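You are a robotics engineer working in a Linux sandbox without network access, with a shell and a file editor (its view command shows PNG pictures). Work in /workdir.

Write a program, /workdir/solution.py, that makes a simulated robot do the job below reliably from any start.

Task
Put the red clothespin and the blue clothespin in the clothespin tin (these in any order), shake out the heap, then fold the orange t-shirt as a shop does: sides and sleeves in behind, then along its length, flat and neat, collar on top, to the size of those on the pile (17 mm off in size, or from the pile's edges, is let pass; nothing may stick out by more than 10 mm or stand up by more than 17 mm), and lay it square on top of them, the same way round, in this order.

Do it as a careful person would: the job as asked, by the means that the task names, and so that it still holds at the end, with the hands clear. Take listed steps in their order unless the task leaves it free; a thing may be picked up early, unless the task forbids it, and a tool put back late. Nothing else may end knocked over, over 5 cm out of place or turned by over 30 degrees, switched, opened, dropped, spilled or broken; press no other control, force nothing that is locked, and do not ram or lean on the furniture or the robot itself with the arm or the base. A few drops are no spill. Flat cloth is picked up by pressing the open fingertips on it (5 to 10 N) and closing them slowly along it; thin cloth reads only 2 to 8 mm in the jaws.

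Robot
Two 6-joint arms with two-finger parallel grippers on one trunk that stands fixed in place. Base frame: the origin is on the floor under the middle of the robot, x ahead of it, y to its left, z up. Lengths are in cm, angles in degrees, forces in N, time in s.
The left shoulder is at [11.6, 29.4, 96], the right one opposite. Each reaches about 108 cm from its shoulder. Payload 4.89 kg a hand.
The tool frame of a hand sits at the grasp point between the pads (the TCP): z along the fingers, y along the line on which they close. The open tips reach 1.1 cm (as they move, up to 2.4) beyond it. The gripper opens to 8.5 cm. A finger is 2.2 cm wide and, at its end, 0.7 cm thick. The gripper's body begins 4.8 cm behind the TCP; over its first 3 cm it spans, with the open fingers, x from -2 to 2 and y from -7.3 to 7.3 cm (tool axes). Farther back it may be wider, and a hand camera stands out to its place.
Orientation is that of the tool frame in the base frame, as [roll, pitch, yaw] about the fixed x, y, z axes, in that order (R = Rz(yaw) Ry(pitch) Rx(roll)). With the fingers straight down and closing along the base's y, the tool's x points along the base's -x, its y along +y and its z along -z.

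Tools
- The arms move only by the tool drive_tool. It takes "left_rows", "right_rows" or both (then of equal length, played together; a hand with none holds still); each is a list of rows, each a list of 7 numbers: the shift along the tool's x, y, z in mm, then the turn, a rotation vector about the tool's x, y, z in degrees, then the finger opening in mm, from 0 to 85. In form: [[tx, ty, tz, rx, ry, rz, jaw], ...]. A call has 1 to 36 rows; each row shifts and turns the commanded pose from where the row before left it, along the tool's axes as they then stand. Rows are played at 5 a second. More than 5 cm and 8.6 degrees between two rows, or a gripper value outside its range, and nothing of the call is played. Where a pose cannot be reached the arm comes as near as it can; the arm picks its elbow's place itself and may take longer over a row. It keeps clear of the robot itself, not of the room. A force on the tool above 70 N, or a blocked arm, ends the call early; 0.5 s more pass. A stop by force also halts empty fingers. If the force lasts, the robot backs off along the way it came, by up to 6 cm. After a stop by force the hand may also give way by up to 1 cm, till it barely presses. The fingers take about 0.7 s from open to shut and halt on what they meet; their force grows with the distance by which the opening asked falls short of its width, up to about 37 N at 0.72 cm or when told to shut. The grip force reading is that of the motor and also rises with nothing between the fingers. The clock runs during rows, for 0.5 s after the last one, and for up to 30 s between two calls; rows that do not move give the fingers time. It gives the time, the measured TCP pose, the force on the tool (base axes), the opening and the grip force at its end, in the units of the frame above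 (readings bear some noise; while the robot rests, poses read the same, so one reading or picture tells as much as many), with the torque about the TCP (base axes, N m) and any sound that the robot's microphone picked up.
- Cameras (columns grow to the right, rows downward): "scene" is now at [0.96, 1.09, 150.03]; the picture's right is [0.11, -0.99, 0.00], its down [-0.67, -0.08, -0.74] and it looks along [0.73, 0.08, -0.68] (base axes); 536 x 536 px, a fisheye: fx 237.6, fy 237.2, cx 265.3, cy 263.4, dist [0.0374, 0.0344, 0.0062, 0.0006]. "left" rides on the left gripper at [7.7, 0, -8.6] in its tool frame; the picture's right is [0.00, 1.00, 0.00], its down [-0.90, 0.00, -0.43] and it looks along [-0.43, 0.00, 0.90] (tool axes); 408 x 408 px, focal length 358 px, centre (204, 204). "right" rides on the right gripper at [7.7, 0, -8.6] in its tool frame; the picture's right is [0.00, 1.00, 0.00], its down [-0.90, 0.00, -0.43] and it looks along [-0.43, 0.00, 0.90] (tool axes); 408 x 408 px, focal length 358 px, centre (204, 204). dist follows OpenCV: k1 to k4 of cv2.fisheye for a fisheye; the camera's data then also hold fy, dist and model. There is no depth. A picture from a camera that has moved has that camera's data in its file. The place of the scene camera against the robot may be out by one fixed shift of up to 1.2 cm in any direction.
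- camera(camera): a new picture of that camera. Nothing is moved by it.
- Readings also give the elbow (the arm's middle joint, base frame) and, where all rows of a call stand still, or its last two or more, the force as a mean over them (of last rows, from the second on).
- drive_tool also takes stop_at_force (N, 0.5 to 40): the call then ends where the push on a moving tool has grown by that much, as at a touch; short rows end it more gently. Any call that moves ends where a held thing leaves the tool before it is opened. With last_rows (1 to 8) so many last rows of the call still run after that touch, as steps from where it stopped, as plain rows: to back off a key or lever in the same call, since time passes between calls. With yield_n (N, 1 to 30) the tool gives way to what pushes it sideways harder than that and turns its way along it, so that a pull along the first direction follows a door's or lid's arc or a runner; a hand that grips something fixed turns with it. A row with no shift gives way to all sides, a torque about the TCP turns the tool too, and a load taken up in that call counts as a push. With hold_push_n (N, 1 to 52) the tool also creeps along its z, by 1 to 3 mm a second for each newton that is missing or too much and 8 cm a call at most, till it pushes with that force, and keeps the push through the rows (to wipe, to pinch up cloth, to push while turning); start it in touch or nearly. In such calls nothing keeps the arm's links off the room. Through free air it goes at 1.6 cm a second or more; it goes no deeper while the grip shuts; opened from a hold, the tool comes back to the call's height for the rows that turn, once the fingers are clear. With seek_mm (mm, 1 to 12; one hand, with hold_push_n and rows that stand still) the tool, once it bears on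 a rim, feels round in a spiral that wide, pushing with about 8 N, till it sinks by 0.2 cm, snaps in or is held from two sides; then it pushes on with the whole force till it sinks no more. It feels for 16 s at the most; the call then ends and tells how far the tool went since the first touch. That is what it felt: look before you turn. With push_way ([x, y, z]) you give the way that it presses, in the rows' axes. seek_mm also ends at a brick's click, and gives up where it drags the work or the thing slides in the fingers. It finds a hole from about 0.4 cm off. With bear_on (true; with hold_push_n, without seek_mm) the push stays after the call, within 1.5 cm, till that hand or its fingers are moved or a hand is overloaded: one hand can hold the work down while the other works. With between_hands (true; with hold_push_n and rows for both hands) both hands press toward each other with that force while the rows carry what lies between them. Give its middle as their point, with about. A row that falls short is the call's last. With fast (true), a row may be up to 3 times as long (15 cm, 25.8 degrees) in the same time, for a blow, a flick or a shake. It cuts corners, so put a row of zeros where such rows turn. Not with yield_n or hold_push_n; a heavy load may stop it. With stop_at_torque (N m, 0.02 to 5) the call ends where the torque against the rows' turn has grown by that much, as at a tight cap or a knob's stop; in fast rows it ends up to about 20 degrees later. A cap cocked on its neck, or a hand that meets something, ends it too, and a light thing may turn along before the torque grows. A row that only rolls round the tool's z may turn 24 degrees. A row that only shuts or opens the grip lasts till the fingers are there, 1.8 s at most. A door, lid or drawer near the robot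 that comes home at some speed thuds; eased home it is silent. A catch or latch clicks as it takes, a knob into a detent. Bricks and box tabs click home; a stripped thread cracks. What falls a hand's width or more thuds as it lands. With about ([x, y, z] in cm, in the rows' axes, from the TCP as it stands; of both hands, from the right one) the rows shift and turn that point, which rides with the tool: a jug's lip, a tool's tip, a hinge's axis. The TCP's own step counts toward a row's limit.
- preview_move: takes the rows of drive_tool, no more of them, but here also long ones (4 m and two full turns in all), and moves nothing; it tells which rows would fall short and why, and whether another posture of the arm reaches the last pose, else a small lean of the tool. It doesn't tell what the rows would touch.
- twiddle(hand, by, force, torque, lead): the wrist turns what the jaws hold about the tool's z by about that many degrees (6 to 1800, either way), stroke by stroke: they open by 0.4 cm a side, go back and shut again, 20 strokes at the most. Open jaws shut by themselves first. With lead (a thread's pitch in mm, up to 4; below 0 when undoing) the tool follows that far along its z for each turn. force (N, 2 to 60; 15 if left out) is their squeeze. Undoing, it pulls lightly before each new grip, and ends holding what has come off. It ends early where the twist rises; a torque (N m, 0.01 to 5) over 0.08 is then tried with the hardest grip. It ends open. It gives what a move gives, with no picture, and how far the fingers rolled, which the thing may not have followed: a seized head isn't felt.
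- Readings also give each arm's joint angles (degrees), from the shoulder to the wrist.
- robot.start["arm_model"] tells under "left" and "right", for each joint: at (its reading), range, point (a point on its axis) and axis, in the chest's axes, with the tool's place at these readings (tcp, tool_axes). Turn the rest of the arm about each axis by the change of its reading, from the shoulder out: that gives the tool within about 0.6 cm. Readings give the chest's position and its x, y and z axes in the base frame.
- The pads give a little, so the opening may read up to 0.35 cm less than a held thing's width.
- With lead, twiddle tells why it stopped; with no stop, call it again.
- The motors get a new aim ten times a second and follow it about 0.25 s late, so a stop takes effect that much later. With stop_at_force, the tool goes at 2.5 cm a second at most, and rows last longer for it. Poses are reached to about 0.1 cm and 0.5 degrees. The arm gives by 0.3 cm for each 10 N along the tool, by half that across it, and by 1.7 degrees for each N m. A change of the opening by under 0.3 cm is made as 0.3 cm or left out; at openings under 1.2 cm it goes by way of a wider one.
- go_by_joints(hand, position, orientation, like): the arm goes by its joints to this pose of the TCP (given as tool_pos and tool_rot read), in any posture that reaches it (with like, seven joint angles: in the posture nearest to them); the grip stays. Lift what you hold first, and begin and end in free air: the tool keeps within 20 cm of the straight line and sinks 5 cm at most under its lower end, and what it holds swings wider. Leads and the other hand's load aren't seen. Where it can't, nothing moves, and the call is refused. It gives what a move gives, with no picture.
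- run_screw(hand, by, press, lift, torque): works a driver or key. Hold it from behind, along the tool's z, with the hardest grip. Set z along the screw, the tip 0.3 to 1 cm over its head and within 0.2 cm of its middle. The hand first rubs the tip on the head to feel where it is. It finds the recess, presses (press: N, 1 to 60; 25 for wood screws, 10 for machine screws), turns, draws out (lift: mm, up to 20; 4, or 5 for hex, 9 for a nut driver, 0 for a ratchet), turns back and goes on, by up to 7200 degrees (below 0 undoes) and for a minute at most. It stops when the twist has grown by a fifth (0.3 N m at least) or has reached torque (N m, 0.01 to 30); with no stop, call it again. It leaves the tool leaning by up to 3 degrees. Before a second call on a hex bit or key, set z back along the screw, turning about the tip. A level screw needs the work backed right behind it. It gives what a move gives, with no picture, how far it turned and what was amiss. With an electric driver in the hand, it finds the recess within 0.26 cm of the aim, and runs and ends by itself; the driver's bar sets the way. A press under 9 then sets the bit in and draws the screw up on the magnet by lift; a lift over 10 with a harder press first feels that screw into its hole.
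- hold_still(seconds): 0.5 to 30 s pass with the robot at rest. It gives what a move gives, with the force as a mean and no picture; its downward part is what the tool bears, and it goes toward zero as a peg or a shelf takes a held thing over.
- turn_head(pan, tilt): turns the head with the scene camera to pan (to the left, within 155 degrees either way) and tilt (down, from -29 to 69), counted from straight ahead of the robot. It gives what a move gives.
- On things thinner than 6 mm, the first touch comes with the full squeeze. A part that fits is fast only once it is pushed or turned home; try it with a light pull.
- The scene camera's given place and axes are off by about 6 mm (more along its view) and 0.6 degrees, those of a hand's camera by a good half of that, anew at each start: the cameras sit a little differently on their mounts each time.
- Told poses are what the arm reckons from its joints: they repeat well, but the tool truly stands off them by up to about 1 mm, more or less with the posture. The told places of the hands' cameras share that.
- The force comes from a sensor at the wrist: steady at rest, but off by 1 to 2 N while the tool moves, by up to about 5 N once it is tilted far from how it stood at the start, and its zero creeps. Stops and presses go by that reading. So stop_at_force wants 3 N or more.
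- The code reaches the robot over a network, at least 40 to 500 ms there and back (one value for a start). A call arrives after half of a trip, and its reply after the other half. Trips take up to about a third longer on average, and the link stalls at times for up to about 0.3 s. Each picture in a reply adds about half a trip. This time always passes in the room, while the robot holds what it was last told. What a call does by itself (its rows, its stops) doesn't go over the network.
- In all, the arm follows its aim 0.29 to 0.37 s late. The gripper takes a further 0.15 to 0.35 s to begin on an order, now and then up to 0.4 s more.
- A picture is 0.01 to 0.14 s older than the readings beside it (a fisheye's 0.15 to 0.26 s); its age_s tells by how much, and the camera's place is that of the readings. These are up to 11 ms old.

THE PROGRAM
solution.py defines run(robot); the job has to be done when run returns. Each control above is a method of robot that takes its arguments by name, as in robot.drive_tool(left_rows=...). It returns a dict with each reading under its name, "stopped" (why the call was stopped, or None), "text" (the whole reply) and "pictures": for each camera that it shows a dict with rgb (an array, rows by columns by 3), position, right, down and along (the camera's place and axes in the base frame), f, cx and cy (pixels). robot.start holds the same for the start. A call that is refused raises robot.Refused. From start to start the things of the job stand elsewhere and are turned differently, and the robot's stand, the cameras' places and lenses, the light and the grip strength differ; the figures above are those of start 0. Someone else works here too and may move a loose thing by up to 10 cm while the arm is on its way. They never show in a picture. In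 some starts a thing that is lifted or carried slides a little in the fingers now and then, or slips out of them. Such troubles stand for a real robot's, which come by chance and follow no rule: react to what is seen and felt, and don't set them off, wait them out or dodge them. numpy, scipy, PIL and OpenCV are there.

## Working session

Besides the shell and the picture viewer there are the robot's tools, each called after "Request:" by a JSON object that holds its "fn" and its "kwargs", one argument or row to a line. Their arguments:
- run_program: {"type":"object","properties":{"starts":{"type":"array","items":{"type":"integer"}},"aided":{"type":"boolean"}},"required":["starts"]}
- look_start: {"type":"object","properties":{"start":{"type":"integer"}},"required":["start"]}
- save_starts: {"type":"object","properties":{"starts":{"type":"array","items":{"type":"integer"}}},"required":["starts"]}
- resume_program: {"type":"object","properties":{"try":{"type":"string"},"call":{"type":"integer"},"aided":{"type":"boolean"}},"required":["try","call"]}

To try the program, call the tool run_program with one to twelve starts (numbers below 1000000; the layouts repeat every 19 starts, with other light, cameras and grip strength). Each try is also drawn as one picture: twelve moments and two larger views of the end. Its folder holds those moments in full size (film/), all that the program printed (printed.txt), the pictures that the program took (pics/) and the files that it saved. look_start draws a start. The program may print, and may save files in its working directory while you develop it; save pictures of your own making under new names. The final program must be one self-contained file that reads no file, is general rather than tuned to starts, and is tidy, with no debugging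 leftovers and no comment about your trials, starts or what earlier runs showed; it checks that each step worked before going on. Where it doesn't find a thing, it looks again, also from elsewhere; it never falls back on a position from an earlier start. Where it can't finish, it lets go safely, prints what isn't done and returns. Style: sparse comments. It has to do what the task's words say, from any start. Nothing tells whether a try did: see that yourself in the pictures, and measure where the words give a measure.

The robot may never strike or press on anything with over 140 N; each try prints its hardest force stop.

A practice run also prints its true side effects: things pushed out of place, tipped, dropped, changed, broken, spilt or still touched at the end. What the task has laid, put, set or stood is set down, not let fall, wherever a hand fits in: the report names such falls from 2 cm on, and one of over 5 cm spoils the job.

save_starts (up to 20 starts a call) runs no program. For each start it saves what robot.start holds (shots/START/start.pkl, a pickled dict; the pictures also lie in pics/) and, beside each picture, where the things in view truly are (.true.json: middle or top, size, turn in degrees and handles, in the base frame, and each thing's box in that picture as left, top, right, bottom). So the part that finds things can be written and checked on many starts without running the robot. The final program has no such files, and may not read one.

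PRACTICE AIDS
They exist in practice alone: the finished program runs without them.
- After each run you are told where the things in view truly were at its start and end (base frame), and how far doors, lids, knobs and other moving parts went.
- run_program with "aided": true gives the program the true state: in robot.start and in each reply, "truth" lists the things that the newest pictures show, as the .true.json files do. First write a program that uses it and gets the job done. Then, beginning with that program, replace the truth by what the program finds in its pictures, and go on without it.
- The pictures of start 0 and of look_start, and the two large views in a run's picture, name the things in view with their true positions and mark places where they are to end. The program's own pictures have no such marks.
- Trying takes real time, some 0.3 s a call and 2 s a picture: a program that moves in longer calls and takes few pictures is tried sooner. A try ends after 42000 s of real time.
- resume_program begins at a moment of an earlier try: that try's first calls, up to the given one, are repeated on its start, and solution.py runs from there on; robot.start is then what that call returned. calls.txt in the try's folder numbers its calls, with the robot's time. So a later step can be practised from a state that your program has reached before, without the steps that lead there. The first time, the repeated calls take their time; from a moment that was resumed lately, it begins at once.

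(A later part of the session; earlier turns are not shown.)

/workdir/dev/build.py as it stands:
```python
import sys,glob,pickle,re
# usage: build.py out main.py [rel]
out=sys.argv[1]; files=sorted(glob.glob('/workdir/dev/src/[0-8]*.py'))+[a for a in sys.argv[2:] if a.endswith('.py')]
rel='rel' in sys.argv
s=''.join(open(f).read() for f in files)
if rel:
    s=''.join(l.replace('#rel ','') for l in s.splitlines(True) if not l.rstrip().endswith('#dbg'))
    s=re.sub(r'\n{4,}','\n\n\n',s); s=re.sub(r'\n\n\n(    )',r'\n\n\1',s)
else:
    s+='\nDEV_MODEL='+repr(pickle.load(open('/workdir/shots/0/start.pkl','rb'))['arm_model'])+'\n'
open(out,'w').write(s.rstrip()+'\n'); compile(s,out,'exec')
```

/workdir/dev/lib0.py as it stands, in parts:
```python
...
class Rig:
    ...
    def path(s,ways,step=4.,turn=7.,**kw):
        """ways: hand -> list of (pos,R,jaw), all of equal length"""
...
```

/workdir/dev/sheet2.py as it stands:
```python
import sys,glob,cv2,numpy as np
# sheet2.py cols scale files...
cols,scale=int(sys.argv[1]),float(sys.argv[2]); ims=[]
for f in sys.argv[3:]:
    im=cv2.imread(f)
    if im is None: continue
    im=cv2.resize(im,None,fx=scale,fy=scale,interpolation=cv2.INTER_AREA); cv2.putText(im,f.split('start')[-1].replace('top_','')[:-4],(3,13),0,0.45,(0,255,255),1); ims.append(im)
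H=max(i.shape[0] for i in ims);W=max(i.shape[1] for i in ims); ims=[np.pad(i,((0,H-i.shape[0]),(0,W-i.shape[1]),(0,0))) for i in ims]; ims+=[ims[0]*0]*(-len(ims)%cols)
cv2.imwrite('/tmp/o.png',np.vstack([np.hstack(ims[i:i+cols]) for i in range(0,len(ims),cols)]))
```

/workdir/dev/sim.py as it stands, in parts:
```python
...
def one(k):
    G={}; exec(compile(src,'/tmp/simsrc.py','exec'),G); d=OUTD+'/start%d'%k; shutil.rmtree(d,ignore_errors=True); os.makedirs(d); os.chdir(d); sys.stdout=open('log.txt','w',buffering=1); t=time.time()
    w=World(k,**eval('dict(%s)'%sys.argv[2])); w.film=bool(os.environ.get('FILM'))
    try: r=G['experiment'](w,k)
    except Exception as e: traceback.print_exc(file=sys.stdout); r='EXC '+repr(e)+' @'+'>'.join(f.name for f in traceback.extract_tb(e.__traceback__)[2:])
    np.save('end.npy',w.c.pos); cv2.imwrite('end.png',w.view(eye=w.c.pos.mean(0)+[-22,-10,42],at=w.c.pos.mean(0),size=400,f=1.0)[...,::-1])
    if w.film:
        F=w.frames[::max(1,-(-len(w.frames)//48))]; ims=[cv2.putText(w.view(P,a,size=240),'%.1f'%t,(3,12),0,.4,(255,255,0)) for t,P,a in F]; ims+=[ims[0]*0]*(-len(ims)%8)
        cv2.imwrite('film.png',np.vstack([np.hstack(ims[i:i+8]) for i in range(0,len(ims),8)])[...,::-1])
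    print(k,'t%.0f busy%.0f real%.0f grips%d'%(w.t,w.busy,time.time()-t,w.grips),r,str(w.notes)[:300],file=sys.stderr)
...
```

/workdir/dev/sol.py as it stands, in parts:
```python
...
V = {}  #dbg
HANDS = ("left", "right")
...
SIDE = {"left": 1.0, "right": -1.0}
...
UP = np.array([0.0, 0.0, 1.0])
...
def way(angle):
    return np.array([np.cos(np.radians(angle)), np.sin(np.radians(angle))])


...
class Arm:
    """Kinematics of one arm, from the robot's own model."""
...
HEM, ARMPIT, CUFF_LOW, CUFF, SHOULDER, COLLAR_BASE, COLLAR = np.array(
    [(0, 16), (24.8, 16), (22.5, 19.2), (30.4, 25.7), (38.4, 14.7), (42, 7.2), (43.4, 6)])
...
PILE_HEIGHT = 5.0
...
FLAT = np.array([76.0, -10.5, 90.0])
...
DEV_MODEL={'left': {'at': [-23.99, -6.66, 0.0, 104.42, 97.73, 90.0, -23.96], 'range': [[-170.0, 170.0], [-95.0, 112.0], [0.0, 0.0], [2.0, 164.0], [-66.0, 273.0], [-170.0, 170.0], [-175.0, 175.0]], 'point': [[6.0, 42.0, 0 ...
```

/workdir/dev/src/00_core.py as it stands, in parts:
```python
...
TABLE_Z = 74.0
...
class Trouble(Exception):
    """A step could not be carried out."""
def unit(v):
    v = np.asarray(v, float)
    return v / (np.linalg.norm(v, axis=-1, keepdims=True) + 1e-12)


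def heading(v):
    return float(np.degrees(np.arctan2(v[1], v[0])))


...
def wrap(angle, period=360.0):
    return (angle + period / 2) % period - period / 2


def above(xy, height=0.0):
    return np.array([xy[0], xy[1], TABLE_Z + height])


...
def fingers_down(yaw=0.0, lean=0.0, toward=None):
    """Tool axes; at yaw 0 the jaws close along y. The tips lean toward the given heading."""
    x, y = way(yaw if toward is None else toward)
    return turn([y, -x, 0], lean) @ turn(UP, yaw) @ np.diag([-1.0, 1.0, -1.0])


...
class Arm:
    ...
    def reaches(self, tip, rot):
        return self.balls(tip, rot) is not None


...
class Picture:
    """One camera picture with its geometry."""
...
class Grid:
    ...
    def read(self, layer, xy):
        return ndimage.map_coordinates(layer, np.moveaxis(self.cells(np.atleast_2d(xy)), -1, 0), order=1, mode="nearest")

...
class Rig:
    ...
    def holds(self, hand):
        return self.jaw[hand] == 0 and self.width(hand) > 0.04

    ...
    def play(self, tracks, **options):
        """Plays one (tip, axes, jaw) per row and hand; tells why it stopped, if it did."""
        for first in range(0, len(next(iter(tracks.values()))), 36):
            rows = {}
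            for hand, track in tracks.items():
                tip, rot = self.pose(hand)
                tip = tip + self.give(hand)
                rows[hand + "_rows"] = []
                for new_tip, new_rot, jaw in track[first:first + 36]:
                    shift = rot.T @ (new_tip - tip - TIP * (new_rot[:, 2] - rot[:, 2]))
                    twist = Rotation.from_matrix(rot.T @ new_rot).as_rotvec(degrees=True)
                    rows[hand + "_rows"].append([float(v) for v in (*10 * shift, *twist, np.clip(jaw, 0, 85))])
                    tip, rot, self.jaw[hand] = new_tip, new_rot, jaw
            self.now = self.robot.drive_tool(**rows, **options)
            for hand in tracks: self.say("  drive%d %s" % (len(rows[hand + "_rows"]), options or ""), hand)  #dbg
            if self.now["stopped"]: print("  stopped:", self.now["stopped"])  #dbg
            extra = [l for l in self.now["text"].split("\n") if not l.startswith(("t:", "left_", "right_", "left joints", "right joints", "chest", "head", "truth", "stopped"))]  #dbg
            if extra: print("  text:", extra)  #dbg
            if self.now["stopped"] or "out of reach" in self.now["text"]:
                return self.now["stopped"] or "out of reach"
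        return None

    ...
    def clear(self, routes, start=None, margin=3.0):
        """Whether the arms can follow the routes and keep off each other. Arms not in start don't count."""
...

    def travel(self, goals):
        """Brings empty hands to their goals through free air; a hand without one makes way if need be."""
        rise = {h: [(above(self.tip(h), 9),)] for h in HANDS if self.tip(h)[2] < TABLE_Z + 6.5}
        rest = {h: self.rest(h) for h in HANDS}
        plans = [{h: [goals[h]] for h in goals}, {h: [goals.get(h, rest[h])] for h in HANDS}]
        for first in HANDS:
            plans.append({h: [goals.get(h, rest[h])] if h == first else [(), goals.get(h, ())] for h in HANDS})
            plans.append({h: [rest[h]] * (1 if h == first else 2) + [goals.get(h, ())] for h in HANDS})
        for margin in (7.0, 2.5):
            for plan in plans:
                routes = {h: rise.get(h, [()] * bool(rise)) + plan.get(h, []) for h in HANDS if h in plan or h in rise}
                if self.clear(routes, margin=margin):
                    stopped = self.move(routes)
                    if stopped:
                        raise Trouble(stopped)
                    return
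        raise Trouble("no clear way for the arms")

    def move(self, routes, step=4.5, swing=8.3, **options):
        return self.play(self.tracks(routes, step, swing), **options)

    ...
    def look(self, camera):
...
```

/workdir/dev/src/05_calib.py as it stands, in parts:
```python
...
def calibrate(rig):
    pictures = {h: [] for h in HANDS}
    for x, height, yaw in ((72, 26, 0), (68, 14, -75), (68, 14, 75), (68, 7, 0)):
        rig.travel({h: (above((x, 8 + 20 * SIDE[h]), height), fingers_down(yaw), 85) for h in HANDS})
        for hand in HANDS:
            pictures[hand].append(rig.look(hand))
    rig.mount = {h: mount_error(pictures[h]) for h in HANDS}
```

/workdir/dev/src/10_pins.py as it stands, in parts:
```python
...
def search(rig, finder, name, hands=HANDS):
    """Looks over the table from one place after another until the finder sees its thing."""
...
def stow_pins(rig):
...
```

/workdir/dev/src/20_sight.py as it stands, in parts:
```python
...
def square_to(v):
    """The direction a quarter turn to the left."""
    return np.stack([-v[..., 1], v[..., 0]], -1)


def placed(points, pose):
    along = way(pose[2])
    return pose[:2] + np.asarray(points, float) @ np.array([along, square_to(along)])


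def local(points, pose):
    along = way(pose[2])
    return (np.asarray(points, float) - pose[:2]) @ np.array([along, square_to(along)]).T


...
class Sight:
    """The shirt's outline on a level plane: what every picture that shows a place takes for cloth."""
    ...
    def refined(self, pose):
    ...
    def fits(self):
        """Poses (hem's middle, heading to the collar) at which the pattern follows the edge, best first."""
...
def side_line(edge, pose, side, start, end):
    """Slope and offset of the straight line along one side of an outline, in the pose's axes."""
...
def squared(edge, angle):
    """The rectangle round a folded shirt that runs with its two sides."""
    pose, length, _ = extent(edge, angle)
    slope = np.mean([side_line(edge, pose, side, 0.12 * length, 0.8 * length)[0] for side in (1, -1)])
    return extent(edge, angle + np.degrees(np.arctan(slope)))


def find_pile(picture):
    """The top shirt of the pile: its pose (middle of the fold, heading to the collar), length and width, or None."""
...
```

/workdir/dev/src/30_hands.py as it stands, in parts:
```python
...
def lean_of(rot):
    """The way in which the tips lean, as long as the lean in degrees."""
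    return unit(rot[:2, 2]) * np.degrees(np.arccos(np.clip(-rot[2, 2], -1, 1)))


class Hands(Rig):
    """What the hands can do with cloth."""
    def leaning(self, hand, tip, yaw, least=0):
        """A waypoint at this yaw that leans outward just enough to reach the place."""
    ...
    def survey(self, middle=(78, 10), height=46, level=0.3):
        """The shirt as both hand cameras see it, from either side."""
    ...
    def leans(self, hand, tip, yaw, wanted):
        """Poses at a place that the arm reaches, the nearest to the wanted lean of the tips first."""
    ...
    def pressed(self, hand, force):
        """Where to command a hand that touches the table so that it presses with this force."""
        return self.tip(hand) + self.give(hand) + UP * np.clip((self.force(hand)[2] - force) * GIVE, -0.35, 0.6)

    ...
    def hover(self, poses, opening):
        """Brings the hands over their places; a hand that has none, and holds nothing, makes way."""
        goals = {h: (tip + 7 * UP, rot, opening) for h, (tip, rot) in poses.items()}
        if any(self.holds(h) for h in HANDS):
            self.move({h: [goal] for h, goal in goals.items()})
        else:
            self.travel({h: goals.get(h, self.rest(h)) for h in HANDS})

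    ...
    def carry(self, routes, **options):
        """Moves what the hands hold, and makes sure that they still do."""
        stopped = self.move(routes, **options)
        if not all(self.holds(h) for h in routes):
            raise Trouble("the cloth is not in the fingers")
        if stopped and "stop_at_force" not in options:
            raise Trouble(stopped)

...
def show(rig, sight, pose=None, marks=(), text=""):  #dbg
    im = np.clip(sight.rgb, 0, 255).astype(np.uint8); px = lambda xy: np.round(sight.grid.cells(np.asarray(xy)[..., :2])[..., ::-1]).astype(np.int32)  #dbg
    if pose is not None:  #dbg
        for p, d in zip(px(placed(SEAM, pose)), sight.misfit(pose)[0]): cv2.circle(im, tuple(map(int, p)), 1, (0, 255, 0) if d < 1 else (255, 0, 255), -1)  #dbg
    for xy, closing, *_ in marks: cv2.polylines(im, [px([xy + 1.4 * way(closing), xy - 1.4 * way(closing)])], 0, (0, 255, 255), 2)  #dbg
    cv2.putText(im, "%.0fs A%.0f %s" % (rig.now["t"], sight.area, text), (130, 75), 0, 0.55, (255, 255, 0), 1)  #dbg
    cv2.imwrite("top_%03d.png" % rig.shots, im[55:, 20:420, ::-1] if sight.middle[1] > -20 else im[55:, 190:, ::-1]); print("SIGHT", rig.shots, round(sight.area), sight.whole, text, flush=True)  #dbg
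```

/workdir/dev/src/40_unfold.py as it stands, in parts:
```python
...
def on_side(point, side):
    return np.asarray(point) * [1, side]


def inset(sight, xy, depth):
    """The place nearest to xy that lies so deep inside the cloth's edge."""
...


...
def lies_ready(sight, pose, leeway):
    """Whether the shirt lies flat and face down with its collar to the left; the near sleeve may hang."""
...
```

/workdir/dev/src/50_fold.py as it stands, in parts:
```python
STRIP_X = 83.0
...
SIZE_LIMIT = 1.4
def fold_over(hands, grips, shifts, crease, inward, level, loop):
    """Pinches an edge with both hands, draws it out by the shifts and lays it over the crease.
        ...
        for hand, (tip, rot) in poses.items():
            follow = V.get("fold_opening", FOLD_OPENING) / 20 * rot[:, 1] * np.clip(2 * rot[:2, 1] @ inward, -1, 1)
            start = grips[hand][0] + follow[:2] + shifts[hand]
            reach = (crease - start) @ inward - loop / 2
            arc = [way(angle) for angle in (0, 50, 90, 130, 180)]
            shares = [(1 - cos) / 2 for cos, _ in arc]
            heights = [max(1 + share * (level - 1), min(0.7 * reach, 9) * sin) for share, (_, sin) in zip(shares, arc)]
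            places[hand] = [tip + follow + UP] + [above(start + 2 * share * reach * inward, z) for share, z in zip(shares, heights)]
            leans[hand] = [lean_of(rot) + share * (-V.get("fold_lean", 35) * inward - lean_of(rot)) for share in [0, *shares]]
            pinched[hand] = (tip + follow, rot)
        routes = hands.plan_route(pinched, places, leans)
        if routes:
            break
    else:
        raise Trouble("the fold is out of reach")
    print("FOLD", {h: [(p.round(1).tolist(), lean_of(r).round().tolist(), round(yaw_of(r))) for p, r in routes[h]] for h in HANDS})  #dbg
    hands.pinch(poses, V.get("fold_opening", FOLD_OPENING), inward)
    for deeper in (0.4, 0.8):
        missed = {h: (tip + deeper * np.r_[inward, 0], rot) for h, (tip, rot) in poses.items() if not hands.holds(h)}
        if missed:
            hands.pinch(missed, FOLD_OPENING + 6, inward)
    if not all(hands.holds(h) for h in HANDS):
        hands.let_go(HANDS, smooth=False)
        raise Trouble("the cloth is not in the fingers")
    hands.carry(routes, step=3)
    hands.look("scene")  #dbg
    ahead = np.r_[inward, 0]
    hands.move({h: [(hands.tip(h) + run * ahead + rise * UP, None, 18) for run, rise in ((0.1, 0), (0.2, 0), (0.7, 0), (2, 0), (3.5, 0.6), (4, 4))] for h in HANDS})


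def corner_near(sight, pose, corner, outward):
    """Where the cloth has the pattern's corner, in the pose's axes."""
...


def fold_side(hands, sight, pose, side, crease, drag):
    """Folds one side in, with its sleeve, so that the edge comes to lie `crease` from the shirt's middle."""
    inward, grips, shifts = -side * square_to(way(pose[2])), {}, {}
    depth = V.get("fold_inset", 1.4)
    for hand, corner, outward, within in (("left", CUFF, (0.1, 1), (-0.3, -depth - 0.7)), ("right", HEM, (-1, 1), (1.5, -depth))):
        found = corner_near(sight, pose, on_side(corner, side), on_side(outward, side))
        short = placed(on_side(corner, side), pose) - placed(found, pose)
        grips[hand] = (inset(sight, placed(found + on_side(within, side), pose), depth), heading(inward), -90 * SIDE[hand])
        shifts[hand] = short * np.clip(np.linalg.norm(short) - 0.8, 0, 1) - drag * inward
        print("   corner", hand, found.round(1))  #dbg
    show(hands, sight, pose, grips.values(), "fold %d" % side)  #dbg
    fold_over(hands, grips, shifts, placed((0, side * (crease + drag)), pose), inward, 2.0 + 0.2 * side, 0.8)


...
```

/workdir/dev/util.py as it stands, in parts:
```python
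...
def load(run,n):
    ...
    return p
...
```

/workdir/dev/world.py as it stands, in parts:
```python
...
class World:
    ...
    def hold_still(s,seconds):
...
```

```bash
cd /workdir; python3 - <<'E'
p='/workdir/dev/src/50_fold.py'; s=open(p).read()
a=s.index('def fold_side(')
s=s[:a]+'''def fold_side(hands, sight, pose, side, strip, width, drag=0.0):
    """Folds one side in, with its sleeve, along the edge of the strip that is to be left."""
    inward, grips, shifts = -side * square_to(way(strip[2])), {}, {}
    depth = V.get("fold_inset", 1.4)
    for hand, corner, outward, within in (("left", CUFF, (0.1, 1), (-0.3, -depth - 0.7)), ("right", HEM, (-1, 1), (1.5, -depth))):
        found = corner_near(sight, pose, on_side(corner, side), on_side(outward, side))
        short = placed(on_side(corner, side), pose) - placed(found, pose)
        grips[hand] = (inset(sight, placed(found + on_side(within, side), pose), depth), heading(inward), -90 * SIDE[hand])
        shifts[hand] = short * np.clip(np.linalg.norm(short) - 0.8, 0, 1) - drag * inward
        print("   corner", hand, found.round(1))  #dbg
    show(hands, sight, pose, grips.values(), "fold %d" % side)  #dbg
    fold_over(hands, grips, shifts, placed((20, side * width / 2), strip), inward, 2.0 + 0.2 * side, 0.8)


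def along_edge(sight, pose, side, offset):
    """The pose moved so that a folded side runs `offset` from its middle."""
    slope, across = side_line(sight.edge, pose, side, 4, 37)
    pose = np.r_[placed((0, across), pose), pose[2] + np.degrees(np.arctan(slope))]
    return np.r_[placed((0, -side * offset), pose), pose[2]]


def fold_sides(hands, sight, pose, width):
    """Folds both sides in; gives the heading of the strip that is left."""
    drag = max(STRIP_X - placed((25, 0), pose)[0], 0)
    strip = np.r_[placed((0, -drag), pose), pose[2]]
    fold_side(hands, sight, pose, -1, strip, width, drag)
    sight = hands.survey((80, 10))
    pose = sight.refined(strip)
    strip = along_edge(sight, pose, -1, width / 2)
    off = local(placed([(0, 0), (COLLAR[0], 0)], strip), pose)[:, 1]
    print("FAR EDGE off", off.round(1).tolist(), pose.round(1))  #dbg
    if np.abs(off).max() > V.get("limit", 2.5):
        raise Trouble("the first side lies askew")
    fold_side(hands, sight, pose, 1, strip, width)
    return strip[2]


def fold_length(hands, angle, length, width):
    """Lays the hem over onto the shoulders; gives the pose of the packet (middle of the fold, heading to the collar)."""
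    sight = hands.survey((80, 10), 38, 0.5)
    strip, long, wide = squared(sight.edge, angle)
    print("STRIP", strip.round(1), long, wide, [np.round(side_line(sight.edge, strip, s, 4, 37), 3) for s in (1, -1)])  #dbg
    if abs(wide - width) > V.get("limit", SIZE_LIMIT + 0.8):
        raise Trouble("the sides are not folded to size")
    strip[:2] = placed((long - COLLAR[0], 0), strip)
    grips, shifts = {}, {}
    for hand, side in zip(HANDS, (-1, 1)):
        found = corner_near(sight, strip, (0, side * wide / 2), (-1, side))
        xy = inset(sight, placed(found + (1.5, -1.5 * side), strip), V.get("fold_inset", 1.4))
        grips[hand] = (xy, strip[2] - side * V.get("hem_closing", 40), -45 * side)
        shifts[hand] = -max(found[0] - 0.6, 0) * way(strip[2])
    show(hands, sight, strip, grips.values(), "length")  #dbg
    fold_over(hands, grips, shifts, placed((COLLAR[0] - length, 0), strip), way(strip[2]), 3.0, 1.6)
    sight = hands.survey((80, 20), 34, 0.7)
    packet, long, wide = squared(sight.edge, strip[2])
    show(hands, sight, None, (), "packet %.1f x %.1f" % (long, wide))  #dbg
    if max(abs(long - length), abs(wide - width)) > V.get("limit", SIZE_LIMIT + 0.5):
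        raise Trouble("the t-shirt is not folded to size")
    return packet, long


def see_pile(hands):
    """The pose, length and width of the pile's top shirt, from right above it."""
    pose, length, _ = search(hands, find_pile, "pile", ["right"])
    for _ in range(3):
        middle = placed((length / 2, 0), pose)
        found = find_pile(look_down(hands, middle))
        if found is None:
            break
        pose, length, width = found
        if np.linalg.norm(placed((length / 2, 0), pose) - middle) < 3 and 14 < width < length < 30:
            print("PILE", pose, length, width)  #dbg
            return found
    raise Trouble("the pile is not where it seemed")


def look_down(hands, xy, aside=0.0):
    """A picture from the right hand's camera over a place on the pile."""
    tip = above(xy + (0, aside), 33) + [min(82 - xy[0], 1), 0, 0]
    tip, rot = next(hands.leans("right", tip, 0, np.array([-20.0, 0])))[1]
    hands.travel({"right": (tip, rot, 85)})
    return hands.look("right")


def take_packet(hands, packet):
    """Grips the packet by the middle of its fold, the lower finger on the table."""
    lean, opening, push = V.get("take", (25, 46, 0.5))
    ahead, rot = np.r_[way(packet[2]), 0], fingers_down(packet[2] - 90, lean, packet[2])
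    lower = above(packet[:2], 0.7 * np.sin(np.radians(lean))) - 0.7 * ahead

    def at(run, rise, jaw):
        return lower + run * ahead + rise * UP + jaw / 20 * rot[:, 1] + 1.3 * (jaw / 85) ** 2.8 * rot[:, 2]

    hands.hover({"right": (at(0, 0, opening), rot)}, opening)
    hands.move({"right": [(at(0, z, opening),) for z in (1.5, 0.4, 0)]})
    lower = lower + hands.pressed("right", 4) - at(0, 0, opening)
    jaws = [opening] * int(2 * push + 1) + list(np.arange(opening, 9, -6)) + [0] * 3
    track = [(at(min(0.5 * (i + 1), 0.7 + push), 0, max(last, 9)), rot, jaw) for i, (last, jaw) in enumerate(zip([opening] + jaws, jaws))]
    hands.play({"right": [(tip + 0.04 * (-1) ** i * rot[:, 0], rot, jaw) for i, (tip, rot, jaw) in enumerate(track)]})
    hands.look("right")  #dbg


def lay_on_pile(hands, packet, long, pile, length):
    """Lets the packet hang from its fold, and draws it onto the pile collar first, so that it turns face up."""
    def at(along, height, lean):
        tip = above(placed((along, 0), pile), PILE_HEIGHT + height)
        return next(hands.leans("right", tip, pile[2] + 90, lean * way(pile[2])))[1]

    hang, end = long - 1.5, (length - long) / 2 + V.get("bite", 2.0)
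    route = [at(length + 1, hang + 3, 20), at(length + 1, hang - 1, 25), at(end + 5, 4, 55), at(end, 1.3, 60)]
    raised = hands.leaning("right", above(placed((long / 2, 0), packet), hang + 4), packet[2] - 90)
    if not hands.clear({"right": route}, {"right": raised}):
        raise Trouble("the pile is out of reach")
    take_packet(hands, packet)
    if not hands.holds("right"):
        raise Trouble("the folded t-shirt is not in the fingers")
    hands.carry({"right": [(hands.tip("right") + 3 * UP,), raised, route[0]]}, step=3.5)
    hands.look("scene")  #dbg
    hands.carry({"right": route[1:]}, step=2)
    hands.look("right")  #dbg
    tip, rot = hands.pose("right")
    back, jaw = -np.r_[way(pile[2]), 0], 10 * hands.width("right") + 14
    hands.move({"right": [(tip + run * back + rise * UP, rot, jaw) for run, rise in ((0.05, 0.1), (0.1, 0.3), (0.2, 0.4), (1.5, 0.5), (3.5, 0.7), (6, 3))]})


def check_stack(hands, pile, length, width):
    """How far each edge of the t-shirt lies from the pile's: at the fold, the collar and both sides."""
    middle = placed((length / 2, 0), pile)
    sight = Sight([look_down(hands, middle, aside) for aside in (4, -4)], PILE_HEIGHT + 0.6)
    laid, long, wide = squared(sight.edge, pile[2])
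    corners = local(placed([(u * long, v * wide / 2) for u in (0, 1) for v in (1, -1)], laid), pile)
    misses = corners - [(u * length, v * width / 2) for u in (0, 1) for v in (1, -1)]
    show(hands, sight, None, (), "stack %.1f x %.1f" % (long, wide)); print("MISSES", misses.round(1).tolist())  #dbg
    return laid, long, np.abs(misses).max()
'''
open(p,'w').write(s)
E
cat > /tmp/x4.py <<'E'
def experiment(robot,k):
    h=Hands(robot)
    if k==0: calibrate(h); stow_pins(h); print('PINS',robot.pins,robot.tin)
    uv=robot.c.uv; r=np.random.default_rng(k); pose=FLAT+r.uniform(-1,1,3)*[1,1,4]
    P=placed(np.c_[uv[:,1],uv[:,0]],pose); robot.c.set(np.c_[P,np.full(len(P),74.2)]); robot.awake=60; robot.hold_still(2)
    pile,length,width=see_pile(h); print(robot.pile)
    s=h.survey(); p=s.fits()[0][1]; print(lies_ready(s,p,1),pose)
    a=fold_sides(h,s,p,18.3)
    packet,long=fold_length(h,a,22.3,18.3)
    lay_on_pile(h,packet,long,pile,length)
    return check_stack(h,pile,length,width)
E
FILM=1 python3 dev/sim.py /tmp/x4.py "state='flat'" 0 1; grep -v "drive\|jaws" /tmp/m/start0/log.txt | cut -c1-900
```

```text
  text: ['']
  text: ['']
  text: ['']
  text: ['']
calib [0, 45, 33, 0, 0, 35] [ 0.01  0.12 -0.18  0.01 -0.02 -0.01] 0.0022670771912434162
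calib [90, 0, 63, 0, 59, 0] [ 0.07  0.11 -0.18 -0.   -0.21  0.29] 0.0024337338640982864
  text: ['']
  text: ['']
TIN [84.12 44.63] {}
  text: ['']
  text: ['']
  text: ['']
  text: ['']
  text: ['']
  text: ['']
  text: ['']
  text: ['']
  text: ['']
  text: ['']
  text: ['']
  text: ['']
TIN [84.12 44.63] {'blue': array([85.39827751, 44.69999244])}
  text: ['']
  text: ['']
  text: ['']
  text: ['']
  text: ['']
  text: ['']
  text: ['']
  text: ['']
  text: ['']
  text: ['']
  text: ['']
  text: ['']
TIN [84.12 44.72] {'blue': array([85.39827751, 44.69999244]), 'red': array([82.85835376, 44.69991334])}
PINS {'red': [array([82.88328521, 44.80024676, 74.4       ]), 89.99987855123707], 'blue': [array([85.3666009 , 44.80239903, 74.4       ]), 90.00025515608372]} [84.11569345 44.69289167]
  text: ['']
  text: ['']
PILE [ 73.54991812 -35.95364147 -15.31292616] 23.441368560287685 19.67883337610701
(array([ 84.59898278, -39.03234615]), -105.15619142287125)
  text: ['']
SIGHT 24 1396 True 
   ready? [ 74.3 -10.9  86.5] neck 0.4 mean 0.24 False
True [ 74.27392337 -10.96042657  86.32778819]
   corner left [ 30.3 -25.3]
   corner right [  0.3 -15.5]
SIGHT 24 1396 True fold -1
FOLD {'left': [([98.5, 16.3, 75.6], [6.0, -31.0], -79), ([105.4, 16.7, 75.0], [26.0, -31.0], -79), ([100.9, 17.0, 80.8], [11.0, -26.0], -79), ([92.8, 17.5, 82.9], [21.0, -17.0], -79), ([84.7, 18.0, 80.8], [30.0, -7.0], -79), ([80.2, 18.3, 75.8], [35.0, -2.0], -79)], 'right': [([87.7, -9.9, 75.0], [0.0, 0.0], 86), ([94.8, -10.4, 75.0], [10.0, 0.0], 86), ([93.5, -10.3, 76.0], [6.0, -0.0], 86), ([91.1, -10.1, 76.6], [17.0, -1.0], 86), ([88.7, -10.0, 76.0], [29.0, -2.0], 86), ([87.4, -9.9, 75.8], [35.0, -2.0], 86)]}
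  text: ['']
  text: ['']
GRAB left [[-25, 29]]
GRAB right [[-15, 1]]
  text: ['']
  text: ['']
  text: ['']
  text: ['']
SIGHT 27 1075 True 
FAR EDGE off [0.3, -0.2] [ 80.6 -11.5  87.9]
   corner left [31.3 23. ]
   corner right [ 0.3 15.4]
SIGHT 27 1075 True fold 1
FOLD {'left': [([61.1, 20.3, 75.0], [0.0, 0.0], -93), ([58.4, 19.5, 75.0], [0.0, 0.0], -93), ([63.3, 19.3, 80.9], [-6.0, 0.0], -93), ([72.2, 18.8, 83.0], [-17.0, 1.0], -93), ([81.0, 18.4, 80.9], [-19.0, 1.0], -93), ([85.9, 18.2, 76.2], [-15.0, 2.0], -93)], 'right': [([67.7, -9.5, 75.0], [0.0, 0.0], 87), ([67.7, -9.5, 75.0], [0.0, 0.0], 87), ([68.8, -9.5, 75.7], [-6.0, 0.0], 87), ([70.8, -9.6, 76.2], [-17.0, 1.0], 87), ([72.8, -9.7, 76.0], [-29.0, 1.0], 87), ([73.9, -9.8, 76.2], [-35.0, 2.0], 87)]}
  text: ['']
  text: ['']
GRAB left [[20, 31]]
GRAB right [[13, 1]]
  text: ['']
  text: ['']
  !! reach ['left', 'right'] {'left': ([89.0, 18.0, 78.0], [2.0, 15.0, -93.0]), 'right': ([77.0, -10.0, 78.0], [2.0, 35.0, 87.0])}
  text: ['left hand out of reach, approached as far as the arm can: row 4 (short by 1 cm)']
Traceback (most recent call last):
  File "/workdir/dev/sim.py", line 11, in one
    try: r=G['experiment'](w,k)
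           ~~~~~~~~~~~~~~~^^^^^
  File "/tmp/simsrc.py", line 1321, in experiment
    packet,long=fold_length(h,a,22.3,18.3)
                ~~~~~~~~~~~^^^^^^^^^^^^^^^
  File "/tmp/simsrc.py", line 1216, in fold_length
    sight = hands.survey((80, 10), 38, 0.5)
  File "/tmp/simsrc.py", line 782, in survey
    self.travel({h: (*self.leaning(h, above((x, y + SIDE[h] * max(0.45 * height, 15)), height), -90 * SIDE[h]), 85) for h in HANDS})
    ~~~~~~~~~~~^^^^^^^^^^^^^^^^^^^^^^^^^^^^^^^^^^^^^^^^^^^^^^^^^^^^^^^^^^^^^^^^^^^^^^^^^^^^^^^^^^^^^^^^^^^^^^^^^^^^^^^^^^^^^^^^^^^^^
  File "/tmp/simsrc.py", line 349, in travel
    raise Trouble("no clear way for the arms")
Trouble: no clear way for the arms1 t36 busy14 real12 grips4 EXC Trouble('no clear way for the arms') @fold_length>survey>travel ["reach ['right'] {'left': ([88.0, 20.0, 79.0], [1.0, 15.0, -91.0]), 'right': ([78.0, -8.0, 78.0], [11.0, 35.0, 89.0])}"]
0 t110 busy14 real20 grips4 EXC Trouble('no clear way for the arms') @fold_length>survey>travel ["reach ['left', 'right'] {'left': ([89.0, 18.0, 78.0], [2.0, 15.0, -93.0]), 'right': ([77.0, -10.0, 78.0], [2.0, 35.0, 87.0])}"]
```

```bash
cd /workdir; python3 - <<'E'
p='/workdir/dev/src/50_fold.py'; s=open(p).read()
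s=s.replace('''            leans[hand] = [lean_of(rot) + share * (-V.get("fold_lean", 35) * inward - lean_of(rot)) for share in [0, *shares]]
''','''            places[hand] += [places[hand][-1] + np.r_[run * inward, rise] for run, rise in ((3, 0.3), (3.5, 5))]
            leans[hand] = [lean_of(rot) + share * (-V.get("fold_lean", 35) * inward - lean_of(rot)) for share in [0, *shares, 1, 1]]
''')
s=s.replace('''    hands.carry(routes, step=3)
    hands.look("scene")  #dbg
    ahead = np.r_[inward, 0]
    hands.move({h: [(hands.tip(h) + run * ahead + rise * UP, None, 18) for run, rise in ((0.1, 0), (0.2, 0), (0.7, 0), (2, 0), (3.5, 0.6), (4, 4))] for h in HANDS})
''','''    hands.carry({h: routes[h][:-2] for h in HANDS}, step=3)
    hands.look("left"); hands.look("right")  #dbg
    hands.move({h: [(hands.tip(h) + np.r_[run * inward, 0], None, 18) for run in (0.1, 0.2, 0.6)] + routes[h][-2:] for h in HANDS}, step=2.5)
''')
open(p,'w').write(s)
p='/workdir/dev/src/00_core.py'; s=open(p).read()
s=s.replace('''        rise = {h: [(above(self.tip(h), 9),)] for h in HANDS if self.tip(h)[2] < TABLE_Z + 6.5}
''','''        rise = {h: [self.lifted(h)] for h in HANDS if self.tip(h)[2] < TABLE_Z + 6.5}
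''')
s=s.replace('''    def travel(self, goals):''','''    def lifted(self, hand):
        """A waypoint over the hand, drawn in if the arm is at full stretch."""
        tip, rot = self.pose(hand)
        inward = unit(self.arms[hand].foot - tip[:2])
        places = [above(tip[:2] + back * inward, 9) for back in (0, 2, 4, 7)]
        return next((place for place in places if self.arms[hand].reaches(place, rot)), places[-1]), rot

    def travel(self, goals):''')
s=s.replace('''self.now["text"].split("\\n") if not l''','''self.now["text"].split("\\n") if l and not l''')
open(p,'w').write(s)
E
FILM=1 python3 dev/sim.py /tmp/x4.py "state='flat'" 2 1; grep -v "drive\|jaws" /tmp/m/start1/log.txt | cut -c1-900 | tail -12
```

```text
GRAB right [[13, 1]]
SIGHT 12 659 True 
STRIP [ 80.7 -10.6  88.6] 41.95597307869772 17.694417448850118 [array([-4.000e-03,  7.869e+00]), array([ 0.021, -8.948])]
SIGHT 12 659 True length
FOLD {'left': [([87.5, -9.3, 75.6], [-4.0, -32.0], 84), ([87.6, -10.0, 75.0], [-4.0, -32.0], 84), ([87.7, -3.5, 80.9], [-3.0, -32.0], 84), ([88.0, 8.1, 83.0], [-12.0, -33.0], 84), ([88.3, 19.7, 80.9], [-11.0, -34.0], 84), ([88.4, 26.2, 77.0], [-1.0, -35.0], 84), ([88.5, 29.2, 77.3], [-1.0, -35.0], 84), ([88.5, 29.7, 82.0], [-1.0, -35.0], 84)], 'right': [([75.5, -8.4, 75.4], [28.0, -26.0], -41), ([74.7, -9.2, 75.0], [28.0, -16.0], -41), ([74.8, -2.9, 80.9], [25.0, -19.0], -41), ([75.1, 8.4, 83.0], [19.0, -25.0], -41), ([75.4, 19.7, 80.9], [23.0, -12.0], -41), ([75.5, 26.0, 77.0], [29.0, -5.0], -41), ([75.6, 29.0, 77.3], [29.0, 5.0], -41), ([75.6, 29.5, 82.0], [29.0, 5.0], -41)]}
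GRAB left [[-12, 0], [-6, 0]]
GRAB right [[5, 0], [12, 0]]
SIGHT 16 336 True 
SIGHT 16 336 True packet 21.7 x 18.2
GRAB right [[16, 21], [-2, 18]]
SIGHT 21 315 True stack 23.0 x 18.2
MISSES [[0.4, -4.9], [5.6, -2.8], [-0.9, 1.7], [4.3, 3.8]]1 t97 busy35 real29 grips7 (array([ 73.79710129, -33.64361931,   6.05519189]), np.float64(23.01551589390938), np.float64(5.599035423146648)) []
2 t94 busy36 real30 grips7 (array([ 72.40226514, -43.77293414,  32.12786618]), np.float64(21.467331132053523), np.float64(5.158850751562719)) []
```

```bash
cd /workdir; python3 dev/sheet2.py 4 0.9 /tmp/m/start1/top_*.png /tmp/m/start1/end.png /tmp/m/start2/end.png; python3 -c "
import cv2
a=cv2.imread('/tmp/m/start1/film.png'); cv2.imwrite('/tmp/a.png',a[720:])"
```

```text
(no output)
```

View /tmp/o.png

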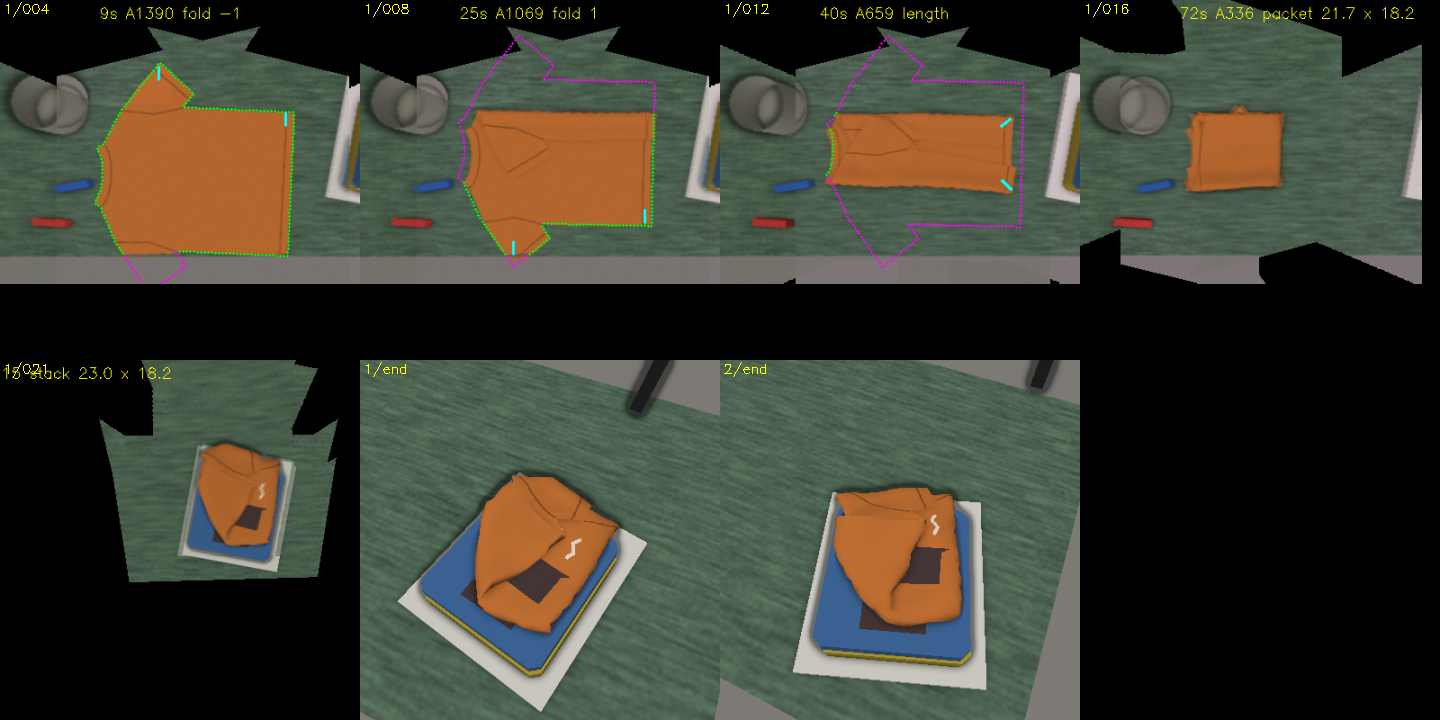

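View /tmp/a.png

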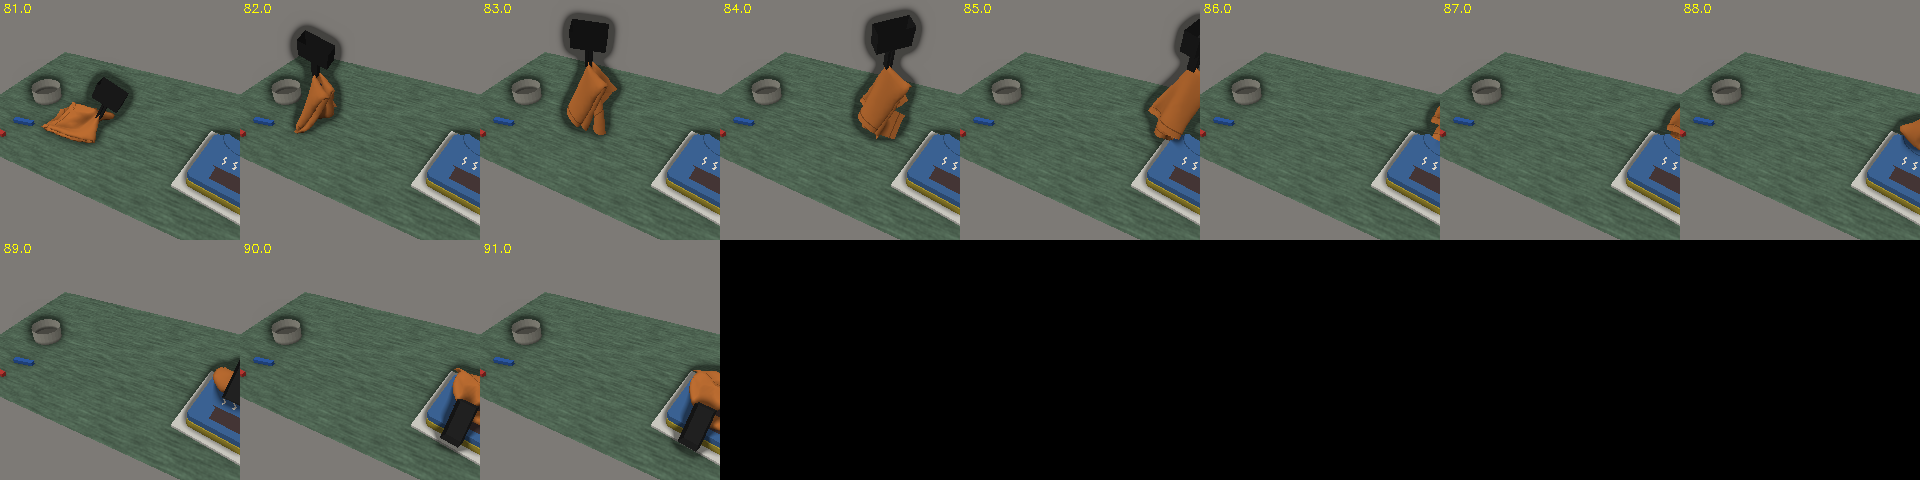

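```bash
cd /workdir; cat > /tmp/f2.py <<'E'
import sys,json;sys.path.insert(0,'/workdir/dev')
from util import *
A={h:Arm(DEV_MODEL[h],np.array([0,0,96.])) for h in HANDS}
a=A['left']; print(a.points.round(1),a.tcp)
for z in (80,90,100):
  for lean in (50,60,70,80,90):
    row=[]
    for off in (-40,-25,-10,0,10,25,45):
        rot=fingers_down(-46+off+90-180,lean,-46+off); lo,hi=85,116
        while hi-lo>.2:
            m=(lo+hi)/2
            if a.reaches(np.r_[a.foot+m*way(-46),z],rot): lo=m
            else: hi=m
        row.append(round(lo,1))
    print(z,lean,row)
P={}
for k in range(19):
    for f in glob.glob('/workdir/shots/%d/pics/*.true.json'%k):
        for t in json.load(open(f))['things']:
            if t['name']=='folded blue t-shirt': P[k]=(t['centre'][:2],t['yaw']+90)
for r in range(12):
    t=load('004_start%d'%r,14 if r==0 else 8).truth['folded blue t-shirt']; P[r]=(t['centre'][:2],t['yaw']+90)
for k in range(19):
    if k not in P:
        st=pickle.load(open('/workdir/shots/%d/start.pkl'%k,'rb'))
        try:
            f=find_pile(Picture(st['pictures']['scene'])); P[k]=(placed((f[1]/2,0),f[0]).round(1).tolist(),round(wrap(f[0][2],180))); print('seen',k,f[1:])
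        except Exception as e: print(k,e); continue
    c,h=P[k]; pose=np.r_[c,h]
    print(k,c,h,[round(np.linalg.norm(placed(p,pose)-a.foot),1) for p in((-9.5,7.5),(0,7.5),(9,7.5))])
pickle.dump(P,open('/workdir/dev/piles.pkl','wb'))
E
python3 /tmp/f2.py
```

```text
[[  6.   42.   96. ]
 [ 11.6  29.4  96. ]
 [  1.8  39.4 138.2]
 [ 37.3  55.2 132.9]
 [ 42.4  43.5 132.9]
 [ 51.6  47.6 122.9]] [ 51.56  47.6  108.71]
80 50 [105.0, 107.3, 108.5, 108.6, 108.2, 106.7, 102.8]
80 60 [105.3, 107.8, 109.2, 109.3, 108.9, 106.9, 102.7]
80 70 [91.1, 86.8, 85, 86.7, 89.4, 92.4, 101.2]
80 80 [85, 85, 85, 86.0, 88.9, 92.1, 93.7]
80 90 [85, 85, 85, 85, 87.4, 90.7, 91.9]
90 50 [104.9, 107.3, 108.6, 108.9, 108.5, 106.8, 102.8]
90 60 [105.8, 108.4, 109.9, 110.2, 109.7, 107.8, 103.3]
90 70 [105.3, 108.2, 110.1, 110.3, 109.8, 107.5, 102.6]
90 80 [103.2, 106.7, 108.9, 109.3, 108.7, 106.3, 100.4]
90 90 [85, 85, 90.1, 95.7, 100.3, 103.9, 97.1]
100 50 [103.5, 106.2, 107.6, 107.8, 107.4, 105.7, 101.6]
100 60 [105.2, 107.9, 109.5, 109.7, 109.2, 107.3, 102.7]
100 70 [105.3, 108.4, 110.2, 110.4, 109.9, 107.8, 102.7]
100 80 [103.9, 107.4, 109.7, 110.1, 109.6, 107.0, 101.1]
100 90 [100.5, 105.2, 108.0, 108.5, 108.0, 105.2, 98.6]
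0 [83.2, -34.7] -16.0 [np.float64(96.9), np.float64(105.4), np.float64(113.6)]
1 [78.2, -35.1] 18.0 [np.float64(95.0), np.float64(98.9), np.float64(103.3)]
2 [76.0, -34.6] 3.0 [np.float64(92.0), np.float64(98.1), np.float64(104.3)]
3 [86.6, -36.8] -11.0 [np.float64(100.7), np.float64(108.8), np.float64(116.7)]
4 [84.6, -39.5] 1.0 [np.float64(101.3), np.float64(107.9), np.float64(114.5)]
5 [87.1, -39.1] -2.0 [np.float64(102.6), np.float64(109.7), np.float64(116.7)]
6 [87.2, -29.9] 7.0 [np.float64(96.6), np.float64(103.0), np.float64(109.4)]
7 [89.5, -34.5] 28.0 [np.float64(103.2), np.float64(106.2), np.float64(109.7)]
8 [83.1, -37.5] -17.0 [np.float64(98.8), np.float64(107.3), np.float64(115.5)]
9 [79.6, -41.9] -13.0 [np.float64(99.5), np.float64(107.4), np.float64(115.1)]
10 [78.5, -29.9] 12.0 [np.float64(90.7), np.float64(95.9), np.float64(101.4)]
11 [76.7, -39.9] 0.0 [np.float64(96.3), np.float64(102.6), np.float64(109.0)]
12 'NoneType' object is not subscriptable
seen 13 (np.float64(21.181031284442597), np.float64(17.483499008860456))
13 [87.5, -36.7] 11 [np.float64(101.8), np.float64(107.2), np.float64(112.9)]
seen 14 (np.float64(20.366582426385143), np.float64(17.320746012624717))
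14 [78.4, -41.7] 21 [np.float64(100.6), np.float64(103.6), np.float64(107.2)]
seen 15 (np.float64(21.086696750120865), np.float64(17.289243314132676))
15 [85.3, -36.1] 9 [np.float64(99.7), np.float64(105.4), np.float64(111.2)]
seen 16 (np.float64(20.950907346827208), np.float64(17.161505606904885))
16 [77.4, -39.6] -4 [np.float64(96.4), np.float64(103.3), np.float64(110.1)]
seen 17 (np.float64(20.413916251811983), np.float64(16.520816138047934))
17 [76.7, -41.8] -3 [np.float64(97.7), np.float64(104.3), np.float64(110.9)]
seen 18 (np.float64(20.344797344832827), np.float64(16.73964914956842))
18 [76.7, -31.3] 0 [np.float64(89.9), np.float64(96.6), np.float64(103.4)]
```

```bash
cd /workdir; sed -i 's/    if w.film:$/    if w.film and w.frames:/' dev/sim.py; tail -8 /tmp/m/start5/log.txt; grep "drive\|LAY" /tmp/m/start2/log.txt | tail -22 | cut -c1-100; python3 dev/sheet2.py 4 0.9 /tmp/m/start2/top_01[26].png /tmp/m/start2/top_02*.png /tmp/m/start2/end.png
```

```text
    hands.hover(poses, opening)
    ~~~~~~~~~~~^^^^^^^^^^^^^^^^
  File "/tmp/simsrc.py", line 879, in hover
    self.travel({h: goals.get(h, self.rest(h)) for h in HANDS})
    ~~~~~~~~~~~^^^^^^^^^^^^^^^^^^^^^^^^^^^^^^^^^^^^^^^^^^^^^^^^
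  File "/tmp/simsrc.py", line 356, in travel
    raise Trouble("no clear way for the arms")
Trouble: no clear way for the arms
[56.4|14]   drive21  right [74.06, 24.55, 77.0] [170.43, 20.19, 141.07] F [4.6, 0.7, 0.2] w 0.66 30.
[58.9|15]   drive7  left [86.74, 29.86, 81.99] [-176.51, -34.85, -93.32] F [0.3, 0.1, -0.2] w 1.8 0.
[58.9|15]   drive7  right [73.89, 28.03, 82.0] [163.43, 27.87, 138.64] F [-0.3, 0.1, -0.4] w 1.8 0.0
[66.7|15]   drive36  left [74.32, 36.88, 107.28] [-180.0, 0.0, 122.33] F [0.1, -0.4, -0.1] w 8.5 0.0
[66.7|15]   drive36  right [56.01, -44.0, 104.0] [180.0, 0.0, 142.78] F [-0.1, -0.0, 0.1] w 1.8 0.0
[71.4|15]   drive20  left [78.41, 35.3, 108.0] [-180.0, 0.0, 90.0] F [0.1, -0.3, 0.3] w 8.5 0.0
[71.4|15]   drive20  right [78.39, 4.7, 108.01] [-171.57, 5.4, -89.6] F [-0.1, -0.2, 0.1] w 8.5 0.0
LAY slant 0 {'left': [([88.7, 11.5, 74.0], [-11.0, -15.0], 19), ([88.5, 14.1, 77.0], [-1.0, 15.0], 1
[75.2|17]   drive14  left [87.67, 11.16, 81.75] [-169.18, -15.34, -162.27] F [-0.0, -0.3, 0.0] w 3.6
[75.2|17]   drive14  right [74.56, 10.25, 81.78] [163.58, 5.86, 168.35] F [-0.3, -0.2, 0.1] w 3.6 0.
[76.7|17]   drive4  left [87.68, 11.15, 75.47] [-169.18, -15.34, -162.27] F [-0.1, 0.6, 13.9] w 3.6 
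[76.7|17]   drive4  right [74.55, 10.25, 75.24] [163.58, 5.86, 168.35] F [0.1, -0.1, 6.1] w 3.6 0.0
[79.0|18]   drive8  left [87.09, 12.82, 74.94] [-169.18, -15.34, -162.27] F [0.3, -0.0, 0.8] w 0.9 3
[79.0|18]   drive8  right [74.89, 11.94, 75.59] [163.58, 5.86, 168.35] F [-0.4, -0.3, -0.0] w 0.54 3
[85.4|22]   drive27  left [86.96, -26.51, 98.71] [-132.87, -12.28, -107.42] F [0.7, -6.5, -0.2] w 0.
[85.4|22]   drive27  right [87.74, -41.39, 98.71] [-145.41, 5.72, -70.26] F [-0.5, 6.9, 0.0] w 0.54 
[89.1|23]   drive14  left [67.78, -27.51, 80.5] [-125.0, -0.0, -102.05] F [0.5, -5.4, 0.6] w 0.9 30.
[89.1|23]   drive14  right [68.55, -42.4, 80.5] [-134.47, 2.76, -70.89] F [-0.2, 5.6, -0.2] w 0.54 3
[91.9|24]   drive9  left [60.93, -26.05, 85.99] [-125.0, -0.0, -102.04] F [-0.7, 0.1, 0.1] w 2.5 0.0
[91.9|24]   drive9  right [61.88, -44.55, 85.99] [-125.0, 0.0, -72.04] F [0.1, -0.1, -0.2] w 2.14 0.
[96.0|25]   drive17  right [76.9, -30.55, 107.0] [169.57, -19.9, -178.17] F [0.3, 0.1, -0.3] w 8.5 0
[97.3|25]   drive2  right [76.91, -38.54, 107.0] [-180.0, -20.0, -180.0] F [0.1, -0.4, 0.2] w 8.5 0.
```

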